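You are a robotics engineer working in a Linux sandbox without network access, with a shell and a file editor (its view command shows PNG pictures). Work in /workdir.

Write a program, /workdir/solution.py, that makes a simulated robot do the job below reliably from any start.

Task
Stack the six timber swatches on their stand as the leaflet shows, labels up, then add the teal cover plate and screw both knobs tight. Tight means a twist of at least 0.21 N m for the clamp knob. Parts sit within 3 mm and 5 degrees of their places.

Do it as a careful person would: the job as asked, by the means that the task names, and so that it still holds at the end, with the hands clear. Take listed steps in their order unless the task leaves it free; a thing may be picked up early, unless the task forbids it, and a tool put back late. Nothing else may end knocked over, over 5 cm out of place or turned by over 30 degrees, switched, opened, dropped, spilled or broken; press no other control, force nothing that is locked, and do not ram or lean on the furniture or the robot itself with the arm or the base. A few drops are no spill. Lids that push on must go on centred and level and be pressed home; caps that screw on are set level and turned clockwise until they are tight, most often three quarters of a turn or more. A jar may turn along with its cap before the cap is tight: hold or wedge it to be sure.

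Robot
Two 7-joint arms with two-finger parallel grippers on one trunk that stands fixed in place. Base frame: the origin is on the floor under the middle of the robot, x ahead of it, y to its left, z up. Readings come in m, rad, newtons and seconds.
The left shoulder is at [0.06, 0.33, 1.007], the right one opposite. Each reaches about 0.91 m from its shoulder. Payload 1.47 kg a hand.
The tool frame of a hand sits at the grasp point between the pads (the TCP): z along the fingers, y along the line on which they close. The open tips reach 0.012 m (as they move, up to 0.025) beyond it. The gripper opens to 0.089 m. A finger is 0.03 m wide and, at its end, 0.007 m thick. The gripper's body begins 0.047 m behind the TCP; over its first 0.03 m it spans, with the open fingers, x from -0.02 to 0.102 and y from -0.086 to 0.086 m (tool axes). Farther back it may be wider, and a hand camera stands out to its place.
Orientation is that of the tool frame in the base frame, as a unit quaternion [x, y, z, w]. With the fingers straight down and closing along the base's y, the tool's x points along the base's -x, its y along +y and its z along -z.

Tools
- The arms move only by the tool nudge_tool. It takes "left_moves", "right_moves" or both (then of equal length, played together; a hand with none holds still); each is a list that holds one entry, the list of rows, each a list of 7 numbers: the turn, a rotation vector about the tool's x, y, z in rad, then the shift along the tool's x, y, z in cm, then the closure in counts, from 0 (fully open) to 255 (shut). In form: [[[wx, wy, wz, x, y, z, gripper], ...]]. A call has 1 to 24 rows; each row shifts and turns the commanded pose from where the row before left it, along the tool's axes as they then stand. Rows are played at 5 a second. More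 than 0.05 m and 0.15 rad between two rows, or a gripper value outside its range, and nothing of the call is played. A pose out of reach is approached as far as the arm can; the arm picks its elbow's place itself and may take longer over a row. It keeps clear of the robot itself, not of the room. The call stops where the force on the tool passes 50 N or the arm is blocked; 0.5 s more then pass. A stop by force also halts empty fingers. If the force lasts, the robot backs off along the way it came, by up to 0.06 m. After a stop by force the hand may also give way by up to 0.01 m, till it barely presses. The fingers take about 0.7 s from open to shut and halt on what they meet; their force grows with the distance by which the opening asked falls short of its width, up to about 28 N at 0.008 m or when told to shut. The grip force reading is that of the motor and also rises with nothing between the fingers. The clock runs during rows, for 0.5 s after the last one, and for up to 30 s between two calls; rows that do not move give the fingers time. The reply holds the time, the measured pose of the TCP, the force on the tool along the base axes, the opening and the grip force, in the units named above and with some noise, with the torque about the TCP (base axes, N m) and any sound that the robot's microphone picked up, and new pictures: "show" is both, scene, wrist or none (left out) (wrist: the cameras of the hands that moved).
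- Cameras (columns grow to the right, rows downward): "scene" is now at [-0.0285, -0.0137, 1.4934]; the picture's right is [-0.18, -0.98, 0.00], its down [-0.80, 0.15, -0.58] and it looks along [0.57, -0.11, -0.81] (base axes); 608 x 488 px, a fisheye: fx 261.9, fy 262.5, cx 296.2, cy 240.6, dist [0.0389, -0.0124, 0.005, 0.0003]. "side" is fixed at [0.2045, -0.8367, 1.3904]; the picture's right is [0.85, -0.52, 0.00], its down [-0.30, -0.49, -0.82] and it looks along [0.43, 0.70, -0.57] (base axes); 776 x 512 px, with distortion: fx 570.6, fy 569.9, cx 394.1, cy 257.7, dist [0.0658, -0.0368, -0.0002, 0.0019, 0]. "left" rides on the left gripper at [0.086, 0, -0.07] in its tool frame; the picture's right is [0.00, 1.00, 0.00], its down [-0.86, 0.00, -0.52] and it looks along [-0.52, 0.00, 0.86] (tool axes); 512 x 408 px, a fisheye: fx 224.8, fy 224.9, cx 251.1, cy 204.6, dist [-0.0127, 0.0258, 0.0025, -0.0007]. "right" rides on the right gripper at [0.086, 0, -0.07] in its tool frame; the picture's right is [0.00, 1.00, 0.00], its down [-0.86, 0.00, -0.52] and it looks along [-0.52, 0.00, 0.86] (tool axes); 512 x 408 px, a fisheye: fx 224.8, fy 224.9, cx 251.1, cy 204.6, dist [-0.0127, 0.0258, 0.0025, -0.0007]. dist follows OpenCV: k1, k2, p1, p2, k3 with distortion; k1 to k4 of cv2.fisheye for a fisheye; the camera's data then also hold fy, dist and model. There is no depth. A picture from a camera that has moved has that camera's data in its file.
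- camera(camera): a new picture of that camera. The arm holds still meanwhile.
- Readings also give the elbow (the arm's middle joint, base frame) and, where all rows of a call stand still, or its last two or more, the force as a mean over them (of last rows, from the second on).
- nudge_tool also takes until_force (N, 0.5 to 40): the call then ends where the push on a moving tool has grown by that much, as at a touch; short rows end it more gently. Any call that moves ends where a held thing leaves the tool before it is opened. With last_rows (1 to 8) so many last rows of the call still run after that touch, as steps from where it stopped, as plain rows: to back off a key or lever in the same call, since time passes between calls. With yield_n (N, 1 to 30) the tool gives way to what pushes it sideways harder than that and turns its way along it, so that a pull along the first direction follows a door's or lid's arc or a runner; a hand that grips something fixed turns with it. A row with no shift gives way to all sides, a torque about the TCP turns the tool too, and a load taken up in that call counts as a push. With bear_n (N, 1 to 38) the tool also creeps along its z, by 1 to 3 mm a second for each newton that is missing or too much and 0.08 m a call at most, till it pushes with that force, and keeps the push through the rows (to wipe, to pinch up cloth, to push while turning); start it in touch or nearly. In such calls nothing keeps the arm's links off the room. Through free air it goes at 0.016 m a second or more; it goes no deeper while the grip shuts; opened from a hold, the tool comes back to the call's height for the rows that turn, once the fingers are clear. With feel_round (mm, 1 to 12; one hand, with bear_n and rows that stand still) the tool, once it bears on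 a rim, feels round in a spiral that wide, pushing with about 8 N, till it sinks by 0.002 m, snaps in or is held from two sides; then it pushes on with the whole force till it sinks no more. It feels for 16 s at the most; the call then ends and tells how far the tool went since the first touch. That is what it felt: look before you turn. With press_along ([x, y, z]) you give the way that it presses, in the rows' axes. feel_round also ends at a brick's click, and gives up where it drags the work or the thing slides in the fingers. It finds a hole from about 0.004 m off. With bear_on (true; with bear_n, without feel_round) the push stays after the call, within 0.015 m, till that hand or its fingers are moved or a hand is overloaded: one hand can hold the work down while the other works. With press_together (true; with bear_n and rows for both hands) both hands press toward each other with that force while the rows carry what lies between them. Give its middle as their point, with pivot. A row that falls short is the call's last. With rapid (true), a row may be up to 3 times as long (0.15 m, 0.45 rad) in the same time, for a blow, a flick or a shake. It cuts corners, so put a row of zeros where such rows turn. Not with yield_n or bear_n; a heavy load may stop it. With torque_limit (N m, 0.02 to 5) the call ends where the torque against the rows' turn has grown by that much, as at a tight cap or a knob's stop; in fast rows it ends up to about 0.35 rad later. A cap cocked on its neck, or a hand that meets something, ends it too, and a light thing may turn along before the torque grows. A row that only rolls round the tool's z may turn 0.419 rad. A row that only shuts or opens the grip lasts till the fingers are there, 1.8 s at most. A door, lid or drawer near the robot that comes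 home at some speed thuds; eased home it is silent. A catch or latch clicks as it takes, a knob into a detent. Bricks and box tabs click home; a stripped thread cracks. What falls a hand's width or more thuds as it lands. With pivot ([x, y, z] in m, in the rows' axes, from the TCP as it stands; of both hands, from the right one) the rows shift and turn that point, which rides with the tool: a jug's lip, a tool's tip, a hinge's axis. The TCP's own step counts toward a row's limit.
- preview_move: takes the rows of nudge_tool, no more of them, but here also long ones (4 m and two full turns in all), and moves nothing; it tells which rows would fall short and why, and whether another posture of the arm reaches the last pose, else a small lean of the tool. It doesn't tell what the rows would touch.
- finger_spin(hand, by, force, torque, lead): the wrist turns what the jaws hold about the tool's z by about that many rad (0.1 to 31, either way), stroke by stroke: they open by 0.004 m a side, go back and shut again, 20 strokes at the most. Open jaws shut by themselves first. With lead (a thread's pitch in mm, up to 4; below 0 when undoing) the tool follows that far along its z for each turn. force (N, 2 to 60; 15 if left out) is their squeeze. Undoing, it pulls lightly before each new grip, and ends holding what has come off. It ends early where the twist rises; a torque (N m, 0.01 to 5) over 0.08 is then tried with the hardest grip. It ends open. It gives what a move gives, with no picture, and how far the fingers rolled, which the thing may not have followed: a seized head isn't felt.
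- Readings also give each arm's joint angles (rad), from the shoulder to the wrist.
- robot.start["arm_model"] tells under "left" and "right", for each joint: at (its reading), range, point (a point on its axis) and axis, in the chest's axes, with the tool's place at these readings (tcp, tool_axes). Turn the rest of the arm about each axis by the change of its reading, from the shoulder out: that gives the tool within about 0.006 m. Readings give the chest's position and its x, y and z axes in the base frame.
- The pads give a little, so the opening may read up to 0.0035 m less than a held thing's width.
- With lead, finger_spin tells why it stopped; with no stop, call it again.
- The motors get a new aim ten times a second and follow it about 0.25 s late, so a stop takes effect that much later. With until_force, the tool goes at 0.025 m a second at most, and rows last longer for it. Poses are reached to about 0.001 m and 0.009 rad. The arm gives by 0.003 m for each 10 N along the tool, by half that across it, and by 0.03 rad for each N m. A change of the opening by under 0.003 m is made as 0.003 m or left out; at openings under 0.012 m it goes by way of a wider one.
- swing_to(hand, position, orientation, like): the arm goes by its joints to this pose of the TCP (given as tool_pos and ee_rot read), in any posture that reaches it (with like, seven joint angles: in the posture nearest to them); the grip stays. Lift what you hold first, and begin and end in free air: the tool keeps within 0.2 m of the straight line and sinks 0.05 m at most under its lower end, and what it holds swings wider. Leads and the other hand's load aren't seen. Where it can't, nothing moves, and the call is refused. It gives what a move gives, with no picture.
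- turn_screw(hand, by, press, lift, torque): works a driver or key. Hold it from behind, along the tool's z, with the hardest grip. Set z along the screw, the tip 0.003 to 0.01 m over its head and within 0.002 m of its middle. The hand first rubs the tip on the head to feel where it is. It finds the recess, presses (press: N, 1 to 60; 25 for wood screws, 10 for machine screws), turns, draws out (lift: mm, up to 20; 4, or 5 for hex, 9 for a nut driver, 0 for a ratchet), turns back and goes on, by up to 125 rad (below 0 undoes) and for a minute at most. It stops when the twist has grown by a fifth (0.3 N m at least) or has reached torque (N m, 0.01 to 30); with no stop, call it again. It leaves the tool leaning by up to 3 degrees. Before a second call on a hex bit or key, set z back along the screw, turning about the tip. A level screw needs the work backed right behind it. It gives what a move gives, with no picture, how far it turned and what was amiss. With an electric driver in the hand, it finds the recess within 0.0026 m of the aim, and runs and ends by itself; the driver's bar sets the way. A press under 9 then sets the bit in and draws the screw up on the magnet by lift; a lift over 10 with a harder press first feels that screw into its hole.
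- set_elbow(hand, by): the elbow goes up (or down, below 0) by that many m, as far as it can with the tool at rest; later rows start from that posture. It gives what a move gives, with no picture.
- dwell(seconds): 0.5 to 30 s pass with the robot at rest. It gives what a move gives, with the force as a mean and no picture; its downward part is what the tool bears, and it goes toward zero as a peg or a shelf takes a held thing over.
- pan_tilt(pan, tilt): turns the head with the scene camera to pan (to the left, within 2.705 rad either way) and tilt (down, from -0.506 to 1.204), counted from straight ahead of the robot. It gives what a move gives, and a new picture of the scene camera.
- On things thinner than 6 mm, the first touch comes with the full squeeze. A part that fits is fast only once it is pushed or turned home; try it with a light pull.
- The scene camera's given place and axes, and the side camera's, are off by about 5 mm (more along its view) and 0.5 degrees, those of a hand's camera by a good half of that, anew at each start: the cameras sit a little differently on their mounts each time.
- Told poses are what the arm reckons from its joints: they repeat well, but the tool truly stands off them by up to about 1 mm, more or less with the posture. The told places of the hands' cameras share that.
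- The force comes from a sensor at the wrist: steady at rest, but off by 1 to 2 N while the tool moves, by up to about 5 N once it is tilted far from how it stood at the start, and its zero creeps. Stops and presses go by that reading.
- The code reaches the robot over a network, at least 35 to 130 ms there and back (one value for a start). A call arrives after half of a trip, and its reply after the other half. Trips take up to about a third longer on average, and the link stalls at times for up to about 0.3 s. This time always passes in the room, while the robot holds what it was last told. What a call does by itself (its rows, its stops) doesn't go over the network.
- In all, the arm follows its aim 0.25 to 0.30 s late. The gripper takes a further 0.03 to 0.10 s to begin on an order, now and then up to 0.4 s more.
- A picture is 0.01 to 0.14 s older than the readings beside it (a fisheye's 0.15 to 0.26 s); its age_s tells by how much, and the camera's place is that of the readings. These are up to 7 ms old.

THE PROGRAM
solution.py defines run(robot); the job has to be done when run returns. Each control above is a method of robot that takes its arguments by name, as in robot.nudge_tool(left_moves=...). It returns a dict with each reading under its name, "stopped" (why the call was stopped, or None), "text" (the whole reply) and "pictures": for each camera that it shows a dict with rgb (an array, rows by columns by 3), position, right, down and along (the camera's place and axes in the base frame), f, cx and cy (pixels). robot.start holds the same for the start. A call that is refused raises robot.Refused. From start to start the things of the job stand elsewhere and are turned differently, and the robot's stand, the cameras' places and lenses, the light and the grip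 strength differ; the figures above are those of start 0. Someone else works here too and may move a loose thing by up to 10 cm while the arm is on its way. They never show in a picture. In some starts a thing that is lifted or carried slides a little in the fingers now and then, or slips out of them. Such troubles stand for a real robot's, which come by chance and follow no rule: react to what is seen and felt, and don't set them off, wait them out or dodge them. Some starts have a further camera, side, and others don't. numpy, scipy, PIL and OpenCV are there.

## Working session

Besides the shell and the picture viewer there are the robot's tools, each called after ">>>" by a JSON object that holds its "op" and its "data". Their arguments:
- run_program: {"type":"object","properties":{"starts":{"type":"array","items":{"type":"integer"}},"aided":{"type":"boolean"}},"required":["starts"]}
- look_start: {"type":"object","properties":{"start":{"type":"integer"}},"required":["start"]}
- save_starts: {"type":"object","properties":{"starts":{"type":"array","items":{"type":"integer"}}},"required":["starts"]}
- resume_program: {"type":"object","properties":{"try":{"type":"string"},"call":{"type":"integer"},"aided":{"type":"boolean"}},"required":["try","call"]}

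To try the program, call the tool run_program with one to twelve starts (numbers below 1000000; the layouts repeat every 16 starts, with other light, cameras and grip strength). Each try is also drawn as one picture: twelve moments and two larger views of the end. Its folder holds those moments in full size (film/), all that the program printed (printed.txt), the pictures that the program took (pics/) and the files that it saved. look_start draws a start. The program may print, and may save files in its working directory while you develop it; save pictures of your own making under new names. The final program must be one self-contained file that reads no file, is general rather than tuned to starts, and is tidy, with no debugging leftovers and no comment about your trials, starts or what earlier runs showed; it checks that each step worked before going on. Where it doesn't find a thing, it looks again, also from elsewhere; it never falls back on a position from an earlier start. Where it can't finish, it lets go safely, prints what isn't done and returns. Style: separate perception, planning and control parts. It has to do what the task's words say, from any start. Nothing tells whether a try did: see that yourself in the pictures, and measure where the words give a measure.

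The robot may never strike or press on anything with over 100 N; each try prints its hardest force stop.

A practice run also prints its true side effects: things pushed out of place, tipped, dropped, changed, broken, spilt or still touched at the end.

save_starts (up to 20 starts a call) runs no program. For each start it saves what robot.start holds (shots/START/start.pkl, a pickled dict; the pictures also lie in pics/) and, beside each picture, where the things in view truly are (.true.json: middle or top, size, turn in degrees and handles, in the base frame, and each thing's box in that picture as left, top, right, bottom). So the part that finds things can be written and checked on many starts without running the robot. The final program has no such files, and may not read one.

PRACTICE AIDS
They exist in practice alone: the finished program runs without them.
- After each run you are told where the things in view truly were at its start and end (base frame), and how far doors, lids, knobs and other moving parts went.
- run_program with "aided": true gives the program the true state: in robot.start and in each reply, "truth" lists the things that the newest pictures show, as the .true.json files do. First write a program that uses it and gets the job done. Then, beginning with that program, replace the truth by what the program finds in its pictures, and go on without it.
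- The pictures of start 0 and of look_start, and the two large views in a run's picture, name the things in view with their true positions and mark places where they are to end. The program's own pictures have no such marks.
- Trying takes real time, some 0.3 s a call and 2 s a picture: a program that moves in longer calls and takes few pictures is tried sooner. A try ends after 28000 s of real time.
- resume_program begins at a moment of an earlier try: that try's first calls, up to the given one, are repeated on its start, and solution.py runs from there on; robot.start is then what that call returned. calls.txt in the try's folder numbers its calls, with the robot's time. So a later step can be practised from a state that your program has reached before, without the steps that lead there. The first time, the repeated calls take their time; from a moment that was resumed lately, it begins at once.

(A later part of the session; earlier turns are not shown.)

```bash
cd /workdir; sed -n 1,420p solution.py
```

```text
"""Stacks six timber swatches and a cover plate on their stand and screws both knobs tight.

The leaflet's order is longest swatch first, with the labelled ends stepping back like a stair.
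The studs lie beyond the reach of an upright hand, so the stand is drawn closer, the stack is
built by the right hand (the left one passes parts over), and the stand is pushed back again.

Sections: geometry, perception, planning, control, the job.
"""
from collections import Counter
from dataclasses import dataclass, replace
from functools import cached_property
from itertools import product

import cv2
import numpy as np
from scipy.spatial.transform import Rotation

# ======================================================================================
# Geometry. Metres and radians; poses are 4x4 matrices in the base frame. A part's frame
# sits in the middle of its top face, z up, x towards its label end.
# ======================================================================================

UP = np.array([0.0, 0.0, 1.0])
BENCH_HEIGHT = 0.74            # usual bench height; the seed for the measured one
FARTHEST = 0.86                # the hands get at nothing that lies farther ahead
HOLE_INSET, HOLE_PITCH, HOLE_RADIUS = 0.022, 0.056, 0.0047
STUD_X = (-0.090, -0.034)      # along the stand
STUD_RADIUS, STUD_HEIGHT = 0.0039, 0.093
THREAD_PITCH = 0.00125
BOSS_RADIUS = 0.0085           # of the brass insert that a knob stands on
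FULL_GAP = 0.0888


def wrap(angle, period=2 * np.pi):
    return (angle + period / 2) % period - period / 2


def unit(v):
    return v / (np.linalg.norm(v, axis=-1, keepdims=True) + 1e-12)


def rigid(shift=(0, 0, 0), turn=(0, 0, 0)):
    """A pose from a position and a rotation vector, or many poses from arrays of them."""
    pose = np.tile(np.eye(4), (*np.broadcast_shapes(np.shape(shift), np.shape(turn))[:-1], 1, 1))
    pose[..., :3, :3] = Rotation.from_rotvec(turn).as_matrix()
    pose[..., :3, 3] = shift
    return pose


def level(position, yaw):
    return rigid(position, (0, 0, yaw))


def hand_pose(position, yaw, lean=0.0):
    """Fingers down, camera towards `yaw`; `lean` swings the fingertips towards the camera side."""
    return level(position, yaw) @ rigid(turn=(np.pi, 0, 0)) @ rigid(turn=(0, lean, 0))


def shifted(pose, offset):
    return rigid(offset) @ pose


def apply(pose, points):
    return np.asarray(points) @ pose[:3, :3].T + pose[:3, 3]


def carried(poses, points):
    """Points as they lie at each of the poses: shape (..., points, 3)."""
    return points @ np.swapaxes(poses[..., :3, :3], -1, -2) + poses[..., None, :3, 3]


def inverse(pose):
    return np.linalg.inv(pose)


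def yaw_of(pose):
    return np.arctan2(pose[1, 0], pose[0, 0])


def tilt_of(poses):
    """The angle between z and straight up."""
    return np.arccos(np.clip(poses[..., 2, 2], -1, 1))


def turn_between(a, b):
    return Rotation.from_matrix(a[:3, :3].T @ b[:3, :3]).as_rotvec()


def distance(a, b):
    """Distance between two poses over the bench."""
    return np.linalg.norm(a[:2, 3] - b[:2, 3])


def rectangle(x0, x1, y0, y1):
    return np.array([[x0, y0], [x1, y0], [x1, y1], [x0, y1]])


def polygon(radius, corners, phase=0.0):
    angles = phase + 2 * np.pi * np.arange(corners) / corners
    return radius * np.stack([np.cos(angles), np.sin(angles)], 1)


def depth_inside(outline, points):
    """How far points lie inside a convex, anticlockwise outline."""
    inward = unit(np.roll(outline, -1, 0) - outline)[:, ::-1] * (-1, 1)
    return (points[..., :2] @ inward.T - (outline * inward).sum(1)).min(-1)


def trace(outline, spacing):
    """Points along a closed outline, clear of its corners, with their tangents and side numbers."""
    points, tangents, sides = [], [], []
    for side, (a, b) in enumerate(zip(outline, np.roll(outline, -1, 0))):
        count = max(1, int(np.linalg.norm(b - a) / spacing))
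        for share in (np.arange(count) + 1) / (count + 1):
            points.append([*(a + share * (b - a)), 0.0])
            tangents.append([*unit(b - a), 0.0])
            sides.append(side)
    return np.array(points), np.array(tangents), np.array(sides)


def tip_reach(gap):
    """How far the fingertips stand out beyond the TCP; they swing on links as the jaws move."""
    return np.sqrt(0.055 ** 2 - ((gap - 0.018) / 2) ** 2) - 0.0297


@dataclass(eq=False)
class Shape:
    """An upright prism with holes, a printed mark and studs on its top face."""
    kind: str
    length: float
    width: float
    height: float
    symmetry: float                # smallest turn that maps it onto itself
    outline: np.ndarray
    holes: tuple = ()
    hole_radius: float = HOLE_RADIUS
    mark: np.ndarray = None
    studs: tuple = ()
    undercut: float = 0.0          # the flanks end this far above the foot

    @property
    def foot(self):
        """The point of the underside in the midst of the holes."""
        return np.array([np.mean(self.holes), 0.0, -self.height])

    @property
    def middle(self):
        return -self.height / 2 * UP

    def turned(self, pose, turn):
        """The pose after a turn about the part's middle, given in its own axes."""
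        return pose @ rigid(self.middle, turn) @ rigid(-self.middle)

    @cached_property
    def turns(self):
        """The turns that leave it looking the same."""
        return rigid(turn=np.arange(0, 2 * np.pi - 0.01, self.symmetry)[:, None] * UP)

    @cached_property
    def rims(self):
        """Points around the top and the foot."""
        rim = np.vstack([trace(self.outline, 0.02)[0], np.pad(self.outline, ((0, 0), (0, 1)))])
        return np.vstack([rim, rim - self.height * UP])


def board(kind, length, height, symmetry, mark=None):
    first = HOLE_INSET - length / 2
    return Shape(kind, length, 0.05, height, symmetry, rectangle(-length / 2, length / 2, -0.025, 0.025),
                 holes=(first, first + HOLE_PITCH), mark=mark)


def swatch(length):
    return board("swatch", length, 0.012, 2 * np.pi, rectangle(length / 2 - 0.016, length / 2 - 0.003, -0.019, 0.019))


KNOB = Shape("knob", 0.0285, 0.0285, 0.0167, np.pi / 4, polygon(0.0153, 8, np.pi / 8),
             holes=(0.0,), hole_radius=0.0043, undercut=0.0045)
SHAPES = {
    "stand": Shape("stand", 0.25, 0.10, 0.013, 2 * np.pi, rectangle(-0.125, 0.125, -0.05, 0.05),
                   mark=rectangle(-0.0555, 0.0555, -0.046, -0.0294), studs=STUD_X, undercut=0.003),
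    "ipe": swatch(0.22), "teak": swatch(0.20), "cedar": swatch(0.18),
    "oak": swatch(0.16), "larch": swatch(0.14), "pine": swatch(0.12),
    "cover": board("cover", 0.10, 0.008, np.pi),
    "first knob": KNOB, "second knob": KNOB,
}
LAYERS = ("ipe", "teak", "cedar", "oak", "larch", "pine", "cover")
KNOBS = ("first knob", "second knob")


def seat(name):
    """Where a part belongs, in the stand's frame."""
    if name in KNOBS:
        return rigid((STUD_X[KNOBS.index(name)], 0, seat("cover")[2, 3] + KNOB.height))
    top = sum(SHAPES[layer].height for layer in LAYERS[:LAYERS.index(name) + 1])
    return rigid((STUD_X[0] - SHAPES[name].holes[0], 0, top))


# ======================================================================================
# Perception
# ======================================================================================

GAMMA = 2.2


def ramp(x, zero, one):
    return np.clip((x - zero) / (one - zero), 0, 1)


def sample(image, pixels, method=cv2.INTER_LINEAR):
    """Values of an image at pixel positions of shape (rows, columns, 2)."""
    return cv2.remap(image, np.ascontiguousarray(pixels, np.float32), None, method, borderMode=cv2.BORDER_REPLICATE)


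def solid(shape, pose):
    """A part as a box that can hide things: pose, lower corner, upper corner."""
    half = np.array([shape.length / 2, shape.width / 2, 0.0]) + 0.002
    return pose, -half - shape.height * UP, half


class View:
    """One picture of a hand camera. `mount` is the hand's shared correction of the camera's told place."""

    def __init__(self, picture, tool, gap, mount):
        self.rgb = picture["rgb"].astype(np.float32)
        self.light = (self.rgb / 255) ** GAMMA     # the lens blurs light, so edges are located in linear light
        self.focal = np.array([picture["f"], picture["fy"]])
        self.centre = np.array([picture["cx"], picture["cy"]])
        self.dist = np.asarray(picture["dist"])
        self.told = np.eye(4)
        self.told[:3] = np.column_stack([picture[k] for k in ("right", "down", "along", "position")])
        self.tool, self.gap, self.mount = tool, gap, mount
        smooth = cv2.GaussianBlur(self.rgb, (0, 0), 0.9)
        scale = 8 * (smooth.mean(2, keepdims=True) + 30)
        dx, dy = cv2.Sobel(smooth, -1, 1, 0) / scale, cv2.Sobel(smooth, -1, 0, 1) / scale
        self.tensor = np.stack([(dx * dx).mean(2), (dx * dy).mean(2), (dy * dy).mean(2)], -1)

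    @property
    def camera(self):
        return self.told @ rigid(self.mount[:3], self.mount[3:])

    def range_to(self, pose):
        return np.linalg.norm(self.camera[:3, 3] - pose[:3, 3])

    def bend(self, angles):
        return angles * np.polyval([*self.dist[::-1], 1.0], angles ** 2)

    def project(self, points, camera=None):
        camera = self.camera if camera is None else camera
        local = (points - camera[:3, 3]) @ camera[:3, :3]
        radial = np.linalg.norm(local[..., :2], axis=-1) + 1e-12
        bent = self.bend(np.arctan2(radial, local[..., 2]))
        return self.centre + self.focal * local[..., :2] * (bent / radial)[..., None]

    def on_plane(self, height):
        """Where the ray of each pixel meets a level plane."""
        flat = (np.moveaxis(np.indices(self.rgb.shape[:2])[::-1], 0, -1) - self.centre) / self.focal
        angles = np.linspace(0, 1.4, 100)
        angle = np.interp(np.linalg.norm(flat, axis=-1), self.bend(angles), angles)[..., None]
        rays = np.concatenate([unit(flat) * np.sin(angle), np.cos(angle)], -1) @ self.camera[:3, :3].T
        return self.camera[:3, 3] + rays * (height - self.camera[2, 3]) / np.minimum(rays[..., 2:], -1e-3)

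    def hand_solids(self):
        half, tip = self.gap / 2, tip_reach(self.gap)
        solids = [(self.tool, np.array([-0.03, -0.06, -0.07]), np.array([0.031, 0.06, -0.047]))]
        finger = np.array([[-0.018, half - 0.002, tip - 0.06], [0.018, half + 0.014, tip + 0.002]])
        links = np.array([[-0.02, min(half, 0.02) - 0.004, -0.07], [0.02, half + 0.035, tip - 0.038]])
        for pose in (self.tool, self.tool @ rigid(turn=(0, 0, np.pi))):
            solids += [(pose, *finger), (pose, *links)]
        return solids

    def sees(self, points, solids=()):
        """Which points lie in the picture, hidden neither by the hand nor by the given boxes."""
        pixels = self.project(points)
        size = np.array(self.rgb.shape[1::-1])
        seen = np.all((pixels > 5) & (pixels < size - 6), axis=-1)
        seen &= np.linalg.norm((pixels - self.centre) / self.focal, axis=-1) < 1.08
        return seen & ~self.hidden(points, [*self.hand_solids(), *solids])

    def hidden(self, points, solids):
        """Which points lie behind any of the boxes."""
        hidden = np.zeros(points.shape[:-1], bool)
        for pose, low, high in solids:
            back = inverse(pose)
            eye = apply(back, self.camera[:3, 3])
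            ray = apply(back, points) - eye + 1e-12
            a, b = (low - eye) / ray, (high - eye) / ray
            enter, leave = np.minimum(a, b).max(-1), np.maximum(a, b).min(-1)
            hidden |= (enter < leave) & (enter < 1) & (leave > 0)
        return hidden

    def contrast(self, pixels, normals):
        """Relative change of colour per pixel across the given directions."""
        t = sample(self.tensor, pixels)
        nx, ny = normals[..., 0], normals[..., 1]
        return np.sqrt(np.maximum(t[..., 0] * nx * nx + 2 * t[..., 1] * nx * ny + t[..., 2] * ny * ny, 0))

    def edge_offsets(self, pixels, normals, span):
        """Sub-pixel offset along each normal to the edge within `span` pixels, and that edge's contrast."""
        steps = np.arange(-span - 3, span + 3.01, 0.5)
        line = pixels[:, None] + steps[None, :, None] * normals[:, None]
        along = normals[:, None, ::-1] * (1, -1)
        profile = sum(sample(self.light, line + k * along, cv2.INTER_CUBIC) for k in (-1, 0, 1)) / 3
        taps = np.arange(-5, 6) * 0.5
        kernel = taps * np.exp(-0.5 * (taps / 0.7) ** 2)
        slope = cv2.filter2D(profile, -1, kernel[None] / (kernel @ taps))[:, 5:-5]
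        strength = np.sqrt((slope ** 2).mean(2))
        before, here, after = strength[:, :-2], strength[:, 1:-1], strength[:, 2:]
        offsets = steps[6:-6]
        peaks = np.where((here >= before) & (here > after), here * np.exp(-0.5 * (offsets / span) ** 2), 0)
        best = (np.arange(len(pixels)), peaks.argmax(1))
        fine = 0.25 * (after[best] - before[best]) / np.maximum(2 * here[best] - before[best] - after[best], 1e-9)
        mean = np.maximum(profile.mean((1, 2)), 1e-4)
        contrast = (peaks[best] > 0) * here[best] / (GAMMA * mean * (1 + 30 / (255 * mean ** (1 / GAMMA))))
        return offsets[best[1]] + np.clip(fine, -0.25, 0.25), contrast


# ---- Edge models and their fit to pictures ----

@dataclass
class Edges:
    """Points on those edges of a part that one view shows, in the part's frame."""
    view: View
    points: np.ndarray
    normals: np.ndarray            # in the picture
    feature: np.ndarray
    found: np.ndarray = None       # pixels where the picture has the edge
    weight: np.ndarray = None

    def pixels(self, pose, camera=None):
        return self.view.project(apply(pose, self.points), camera)

    def measure(self, pose, span):
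        pixels = self.pixels(pose)
        offsets, contrast = self.view.edge_offsets(pixels, self.normals, span)
        self.found = pixels + offsets[:, None] * self.normals
        self.weight = ramp(contrast, 0.012, 0.06)

    def misses(self, pose, camera=None):
        return ((self.pixels(pose, camera) - self.found) * self.normals).sum(1)


def visible_edges(shape, pose, view, solids=()):
    """The edges to expect in a view; seen from below, a part shows its mirror image without the mark."""
    eye = apply(inverse(pose), view.camera[:3, 3])
    if eye[2] < shape.middle[2]:
        mirror = rigid(2 * shape.middle, (np.pi, 0, 0))
        edges = visible_edges(replace(shape, kind="underside", mark=None), pose @ mirror, view, solids)
        return replace(edges, points=apply(mirror, edges.points))

    def normals_at(points, tangents):
        step = view.project(apply(pose, points + 1e-4 * tangents)) - view.project(apply(pose, points))
        return unit(step[:, ::-1] * (1, -1))

    top, tangents, sides = trace(shape.outline, 0.003 if shape.kind == "knob" else 0.005)
    foot = top - (shape.height - shape.undercut) * UP
    names = np.array(["side"] * 8 if len(shape.outline) == 8 else ["side", "label end", "side", "hole end"])[sides]
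    facing = ((eye - top) * np.cross(tangents, UP)).sum(1) > 0

    def pixels_from_top(points):
        apart = view.project(apply(pose, points)) - view.project(apply(pose, top))
        return np.abs((apart * normals_at(top, tangents)).sum(1))

    # Two edges that lie close in the picture blur into each other, so neither is used.
    flank = pixels_from_top(foot)
    use_top, use_foot = ~facing | (flank > 3.5) | (flank < 0.6), facing & (flank > 3.5)
    if shape.kind == "swatch":
        use_top &= (names != "label end") | (pixels_from_top(top - (shape.length / 2 - shape.mark[1, 0], 0, 0)) > 4.5)
    groups = [(top[use_top], tangents[use_top], names[use_top]), (foot[use_foot], tangents[use_foot], names[use_foot])]
    face_on = unit(eye)[2] > 0.25
    for x in shape.holes if face_on else ():
        rim = polygon(1.0, 16)
        points = np.column_stack([shape.hole_radius * rim + (x, 0), np.zeros(16)])
        groups.append((points, np.column_stack([-rim[:, 1], rim[:, 0], np.zeros(16)]), np.full(16, "hole")))
    if shape.mark is not None and face_on:
        points, tangents, _ = trace(shape.mark, 0.005)
        inner = (np.abs(points[:, 0]) < shape.length / 2 - 0.005) & (np.abs(points[:, 1]) < shape.width / 2 - 0.005)
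        groups.append((points[inner], tangents[inner], np.full(inner.sum(), "mark")))
    for x in shape.studs:
        axis = np.array([[x, 0, z] for z in np.arange(0.01, STUD_HEIGHT - 0.004, 0.006)])
        if np.linalg.norm(eye[:2] - axis[0, :2]) > 0.04:
            across = STUD_RADIUS * unit(np.cross(eye - axis[0], UP))
            for sign in (1, -1):
                groups.append((axis + sign * across, np.tile(UP, (len(axis), 1)), np.full(len(axis), "stud")))
    points, tangents, names = (np.concatenate(column) for column in zip(*groups))
    seen = view.sees(apply(pose, points), solids)
    return Edges(view, points[seen], normals_at(points, tangents)[seen], names[seen])


def robust_step(residuals, count, weights, spread, offset):
    """One Gauss-Newton step on edge misses in pixels, with a Gaussian prior of the given spread."""
    base = residuals(np.zeros(count))
    jacobian = np.stack([(residuals(1e-5 * axis) - base) / 1e-5 for axis in np.eye(count)], 1)
    step = np.zeros(count)
    for softness in (6.0, 2.0, 0.8, 0.4, 0.4):
        w = weights / (1 + ((base + jacobian @ step) / softness) ** 2) / 0.5 ** 2
        system = jacobian.T @ (jacobian * w[:, None]) + np.diag(spread ** -2.0)
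        step = -np.linalg.solve(system, jacobian.T @ (w * base) + offset / spread ** 2)
    return step


@dataclass
class Fit:
    pose: np.ndarray
    shown: dict                    # per feature: how many of its points the views show
    matched: dict                  # and how many of these lie on an edge in the picture

    def support(self, *features):
        features = features or self.shown
        return sum(self.matched.get(f, 0) for f in features) / max(sum(self.shown.get(f, 0) for f in features), 1)

    def count(self, *features):
        return sum(self.shown.get(f, 0) for f in features or self.shown)

    def merit(self, *features):
        return (self.support(*features) - 0.5) * self.count(*features)


# How far a part may be from its guess: shift along and turn about its own x, y, z.
LYING = np.array([0.01, 0.01, 0.0003, 0.001, 0.001, 0.1])
FALLEN = np.array([0.01, 0.01, 0.01, 0.1, 0.1, 0.1])
```

>>> {"op": "run_program", "data": {"starts": [304,305,306,307,308,309,310,311]}}

```text
start 304: the program ran to its end; ended at 1241 s after 535 calls; force stops 0; side effects: none; picture: runs/026_start304/film.png
truly, at the start (base frame, m): swatch stand middle [0.74, -0.137, 0.793], turned -88.0 degrees; ipe swatch middle [0.718, -0.402, 0.746], turned 5.0 degrees; teak swatch middle [0.738, 0.084, 0.746], turned -5.0 degrees; cedar swatch middle [0.716, -0.503, 0.746], turned -16.0 degrees; oak swatch middle [0.678, 0.28, 0.746], turned 19.0 degrees; larch swatch middle [0.773, 0.178, 0.746], turned -6.0 degrees; pine swatch middle [0.698, -0.314, 0.746], turned -2.0 degrees; cover plate middle [0.622, -0.04, 0.744], turned -91.0 degrees; clamp knob middle [0.629, -0.156, 0.748], turned -95.0 degrees; clamp knob middle [0.6, -0.235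, 0.748], turned -107.0 degrees
truly, at the end (base frame, m): swatch stand middle [0.731, -0.128, 0.793], turned -86.0 degrees; ipe swatch middle [0.73, -0.126, 0.759], turned -87.0 degrees; teak swatch middle [0.73, -0.116, 0.771], turned -86.0 degrees; cedar swatch middle [0.729, -0.105, 0.783], turned -86.0 degrees; oak swatch middle [0.729, -0.097, 0.795], turned -87.0 degrees; larch swatch middle [0.728, -0.086, 0.807], turned -86.0 degrees; pine swatch middle [0.728, -0.077, 0.819], turned -87.0 degrees; cover plate middle [0.726, -0.066, 0.829], turned 94.0 degrees; clamp knob middle [0.725, -0.038, 0.841], turned 120.0 degrees; clamp knob middle [0.729, -0.094, 0.841], turned 146.0 degrees
Setback: the cover slipped out of the fingers.
The first knob took a twist of 0.30 N m.
The second knob took a twist of 0.34 N m.
The stack is built and both knobs are tight.

start 305: the program ran to its end; ended at 1266 s after 583 calls; force stops 0; side effects: none; picture: runs/026_start305/film.png
truly, at the start (base frame, m): swatch stand middle [0.734, -0.115, 0.793], turned -88.0 degrees; ipe swatch middle [0.761, -0.41, 0.746], turned 1.0 degrees; teak swatch middle [0.647, 0.1, 0.746], turned 2.0 degrees; cedar swatch middle [0.741, -0.507, 0.746], turned -6.0 degrees; oak swatch middle [0.658, 0.287, 0.746], turned -8.0 degrees; larch swatch middle [0.777, 0.182, 0.746], turned -3.0 degrees; pine swatch middle [0.643, -0.305, 0.746], turned 4.0 degrees; cover plate middle [0.583, -0.053, 0.744], turned -86.0 degrees; clamp knob middle [0.619, -0.139, 0.748], turned -99.0 degrees; clamp knob middle [0.64, -0.211, 0.748], turned -65.0 degrees
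truly, at the end (base frame, m): swatch stand middle [0.725, -0.112, 0.793], turned -88.0 degrees; ipe swatch middle [0.725, -0.11, 0.759], turned -88.0 degrees; teak swatch middle [0.724, -0.101, 0.771], turned -88.0 degrees; cedar swatch middle [0.723, -0.09, 0.783], turned -88.0 degrees; oak swatch middle [0.724, -0.081, 0.795], turned -88.0 degrees; larch swatch middle [0.723, -0.07, 0.807], turned -88.0 degrees; pine swatch middle [0.722, -0.061, 0.818], turned -88.0 degrees; cover plate middle [0.722, -0.051, 0.828], turned 92.0 degrees; clamp knob middle [0.722, -0.022, 0.841], turned 72.0 degrees; clamp knob middle [0.724, -0.078, 0.841], turned 114.0 degrees
Setback: the fingers missed the first knob.
The first knob took a twist of 0.28 N m.
The second knob took a twist of 0.28 N m.
The stack is built and both knobs are tight.

start 306: the program ran to its end; ended at 1146 s after 501 calls; force stops 0; side effects: none; picture: runs/026_start306/film.png
truly, at the start (base frame, m): swatch stand middle [0.776, -0.113, 0.793], turned -75.0 degrees; ipe swatch middle [0.753, -0.405, 0.746], turned -2.0 degrees; teak swatch middle [0.666, 0.093, 0.746], turned 5.0 degrees; cedar swatch middle [0.649, -0.518, 0.746], turned 6.0 degrees; oak swatch middle [0.752, 0.295, 0.746], turned -26.0 degrees; larch swatch middle [0.741, 0.183, 0.746], turned 7.0 degrees; pine swatch middle [0.678, -0.313, 0.746], turned 7.0 degrees; cover plate middle [0.581, -0.054, 0.744], turned -91.0 degrees; clamp knob middle [0.647, -0.153, 0.748], turned -78.0 degrees; clamp knob middle [0.61, -0.235, 0.748], turned -92.0 degrees
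truly, at the end (base frame, m): swatch stand middle [0.762, -0.085, 0.793], turned -74.0 degrees; ipe swatch middle [0.762, -0.083, 0.759], turned -74.0 degrees; teak swatch middle [0.759, -0.074, 0.771], turned -74.0 degrees; cedar swatch middle [0.756, -0.065, 0.783], turned -74.0 degrees; oak swatch middle [0.754, -0.055, 0.795], turned -74.0 degrees; larch swatch middle [0.751, -0.045, 0.807], turned -74.0 degrees; pine swatch middle [0.748, -0.035, 0.819], turned -74.0 degrees; cover plate middle [0.745, -0.026, 0.829], turned -74.0 degrees; clamp knob middle [0.738, 0.002, 0.841], turned 175.0 degrees; clamp knob middle [0.753, -0.052, 0.841], turned 123.0 degrees
The first knob took a twist of 0.30 N m.
The second knob took a twist of 0.29 N m.
The stack is built and both knobs are tight.

start 307: the program ran to its end; ended at 1531 s after 708 calls; force stops 0; side effects: none; picture: runs/026_start307/film.png
truly, at the start (base frame, m): swatch stand middle [0.751, -0.092, 0.793], turned -92.0 degrees; ipe swatch middle [0.753, -0.4, 0.746], turned -1.0 degrees; teak swatch middle [0.718, 0.084, 0.746], turned -2.0 degrees; cedar swatch middle [0.742, -0.528, 0.746], turned 1.0 degrees; oak swatch middle [0.635, 0.283, 0.746], turned 23.0 degrees; larch swatch middle [0.73, 0.18, 0.746], turned -7.0 degrees; pine swatch middle [0.73, -0.29, 0.746], turned 29.0 degrees; cover plate middle [0.611, -0.016, 0.744], turned -78.0 degrees; clamp knob middle [0.652, -0.162, 0.748], turned -58.0 degrees; clamp knob middle [0.549, -0.114, 0.748], turned -99.0 degrees
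truly, at the end (base frame, m): swatch stand middle [0.743, -0.107, 0.793], turned -93.0 degrees; ipe swatch middle [0.743, -0.105, 0.759], turned -93.0 degrees; teak swatch middle [0.744, -0.095, 0.771], turned -93.0 degrees; cedar swatch middle [0.745, -0.084, 0.783], turned -93.0 degrees; oak swatch middle [0.745, -0.075, 0.795], turned -93.0 degrees; larch swatch middle [0.745, -0.066, 0.807], turned -93.0 degrees; pine swatch middle [0.746, -0.055, 0.819], turned -93.0 degrees; cover plate middle [0.746, -0.044, 0.829], turned 87.0 degrees; clamp knob middle [0.745, -0.073, 0.841], turned -172.0 degrees; clamp knob middle [0.748, -0.017, 0.841], turned 145.0 degrees
Setback: the cover slipped out of the fingers.
Setback: the teak slipped out of the fingers.
Setback: the cedar slipped out of the fingers.
Setback: the oak slipped out of the fingers.
Setback: the larch slipped out of the fingers.
Setback: the larch slipped out of the fingers.
Setback: the cover slipped out of the fingers.
The first knob took a twist of 0.28 N m.
The second knob took a twist of 0.29 N m.
The stack is built and both knobs are tight.

start 308: the program ran to its end; ended at 1324 s after 589 calls; force stops 0; side effects: none; picture: runs/026_start308/film.png
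truly, at the start (base frame, m): swatch stand middle [0.772, -0.126, 0.793], turned -110.0 degrees; ipe swatch middle [0.768, -0.408, 0.746], turned 1.0 degrees; teak swatch middle [0.71, 0.081, 0.746], turned 11.0 degrees; cedar swatch middle [0.713, -0.526, 0.746], turned -17.0 degrees; oak swatch middle [0.698, 0.296, 0.746], turned 8.0 degrees; larch swatch middle [0.68, 0.197, 0.746], turned 6.0 degrees; pine swatch middle [0.661, -0.31, 0.746], turned -9.0 degrees; cover plate middle [0.631, -0.048, 0.744], turned -95.0 degrees; clamp knob middle [0.63, -0.148, 0.748], turned -86.0 degrees; clamp knob middle [0.642, -0.221, 0.748], turned -118.0 degrees
truly, at the end (base frame, m): swatch stand middle [0.761, -0.14, 0.793], turned -115.0 degrees; ipe swatch middle [0.762, -0.139, 0.759], turned -115.0 degrees; teak swatch middle [0.766, -0.129, 0.771], turned -115.0 degrees; cedar swatch middle [0.77, -0.12, 0.783], turned -115.0 degrees; oak swatch middle [0.774, -0.111, 0.795], turned -116.0 degrees; larch swatch middle [0.779, -0.103, 0.807], turned -115.0 degrees; pine swatch middle [0.783, -0.093, 0.819], turned -115.0 degrees; cover plate middle [0.787, -0.084, 0.829], turned -115.0 degrees; clamp knob middle [0.799, -0.059, 0.841], turned 174.0 degrees; clamp knob middle [0.775, -0.109, 0.841], turned 81.0 degrees
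Setback: the fingers missed the cover.
Setback: the oak slipped out of the fingers.
The first knob took a twist of 0.28 N m.
The second knob took a twist of 0.32 N m.
The stack is built and both knobs are tight.

start 309: the program ran to its end; ended at 844 s after 183 calls; force stops 0; side effects: none; picture: runs/026_start309/film.png
truly, at the start (base frame, m): swatch stand middle [0.785, -0.134, 0.793], turned -104.0 degrees; ipe swatch middle [0.689, -0.385, 0.746], turned 2.0 degrees; teak swatch middle [0.716, 0.069, 0.746], turned 9.0 degrees; cedar swatch middle [0.724, -0.468, 0.746], turned -1.0 degrees; oak swatch middle [0.654, 0.279, 0.746], turned 11.0 degrees; larch swatch middle [0.749, 0.165, 0.746], turned 11.0 degrees; pine swatch middle [0.733, -0.31, 0.746], turned 1.0 degrees; cover plate middle [0.602, -0.057, 0.744], turned -94.0 degrees; clamp knob middle [0.672, -0.15, 0.748], turned -91.0 degrees; clamp knob middle [0.653, -0.212, 0.748], turned -112.0 degrees
truly, at the end (base frame, m): swatch stand middle [0.785, -0.134, 0.793], turned -104.0 degrees; ipe swatch middle [0.689, -0.385, 0.746], turned 2.0 degrees; teak swatch middle [0.716, 0.069, 0.746], turned 9.0 degrees; cedar swatch middle [0.724, -0.468, 0.746], turned -1.0 degrees; oak swatch middle [0.654, 0.279, 0.746], turned 11.0 degrees; larch swatch middle [0.749, 0.165, 0.746], turned 11.0 degrees; pine swatch middle [0.733, -0.31, 0.746], turned 1.0 degrees; cover plate middle [0.602, -0.057, 0.744], turned -94.0 degrees; clamp knob middle [0.672, -0.15, 0.748], turned -91.0 degrees; clamp knob middle [0.653, -0.212, 0.748], turned -112.0 degrees
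Stopping: the ipe is nowhere to be seen.
Not done: the ipe is not on the stand; the teak is not on the stand; the cedar is not on the stand; the oak is not on the stand; the larch is not on the stand; the pine is not on the stand; the cover is not on the stand; the first knob is not on the stand; the second knob is not on the stand.

start 310: the program ran to its end; ended at 1191 s after 501 calls; force stops 0; side effects: none; picture: runs/026_start310/film.png
truly, at the start (base frame, m): swatch stand middle [0.765, -0.106, 0.793], turned -81.0 degrees; ipe swatch middle [0.712, -0.395, 0.746], turned 5.0 degrees; teak swatch middle [0.652, 0.094, 0.746], turned 2.0 degrees; cedar swatch middle [0.747, -0.519, 0.746], turned 12.0 degrees; oak swatch middle [0.728, 0.28, 0.746], turned 12.0 degrees; larch swatch middle [0.654, 0.183, 0.746], turned -3.0 degrees; pine swatch middle [0.661, -0.302, 0.746], turned 9.0 degrees; cover plate middle [0.62, -0.013, 0.744], turned -82.0 degrees; clamp knob middle [0.604, -0.161, 0.748], turned -102.0 degrees; clamp knob middle [0.651, -0.228, 0.748], turned -97.0 degrees
truly, at the end (base frame, m): swatch stand middle [0.757, -0.09, 0.793], turned -83.0 degrees; ipe swatch middle [0.757, -0.089, 0.759], turned -83.0 degrees; teak swatch middle [0.756, -0.078, 0.771], turned -83.0 degrees; cedar swatch middle [0.754, -0.069, 0.783], turned -83.0 degrees; oak swatch middle [0.753, -0.059, 0.795], turned -83.0 degrees; larch swatch middle [0.753, -0.048, 0.807], turned -82.0 degrees; pine swatch middle [0.751, -0.039, 0.819], turned -82.0 degrees; cover plate middle [0.75, -0.029, 0.829], turned 97.0 degrees; clamp knob middle [0.746, -0.001, 0.841], turned 166.0 degrees; clamp knob middle [0.753, -0.056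, 0.841], turned 116.0 degrees
The first knob took a twist of 0.28 N m.
The second knob took a twist of 0.29 N m.
The stack is built and both knobs are tight.

start 311: the program ran to its end; ended at 1394 s after 618 calls; force stops 0; side effects: none; picture: runs/026_start311/film.png
truly, at the start (base frame, m): swatch stand middle [0.759, -0.101, 0.793], turned -82.0 degrees; ipe swatch middle [0.718, -0.406, 0.746], turned -1.0 degrees; teak swatch middle [0.714, 0.08, 0.746], turned 2.0 degrees; cedar swatch middle [0.706, -0.517, 0.746], turned -9.0 degrees; oak swatch middle [0.678, 0.266, 0.746], turned 9.0 degrees; larch swatch middle [0.679, 0.181, 0.746], turned 4.0 degrees; pine swatch middle [0.673, -0.314, 0.746], turned -1.0 degrees; cover plate middle [0.6, -0.041, 0.744], turned -115.0 degrees; clamp knob middle [0.62, -0.174, 0.748], turned -93.0 degrees; clamp knob middle [0.56, -0.157, 0.748], turned -118.0 degrees
truly, at the end (base frame, m): swatch stand middle [0.75, -0.101, 0.793], turned -83.0 degrees; ipe swatch middle [0.751, -0.099, 0.759], turned -83.0 degrees; teak swatch middle [0.75, -0.089, 0.771], turned -83.0 degrees; cedar swatch middle [0.748, -0.079, 0.783], turned -83.0 degrees; oak swatch middle [0.747, -0.069, 0.794], turned -83.0 degrees; larch swatch middle [0.746, -0.059, 0.806], turned -83.0 degrees; pine swatch middle [0.744, -0.05, 0.818], turned -84.0 degrees; cover plate middle [0.743, -0.04, 0.828], turned 97.0 degrees; clamp knob middle [0.746, -0.067, 0.841], turned -171.0 degrees; clamp knob middle [0.74, -0.011, 0.841], turned 110.0 degrees
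Setback: the fingers missed the oak.
Setback: the oak slipped out of the fingers.
The first knob took a twist of 0.30 N m.
The second knob took a twist of 0.31 N m.
The stack is built and both knobs are tight.
```

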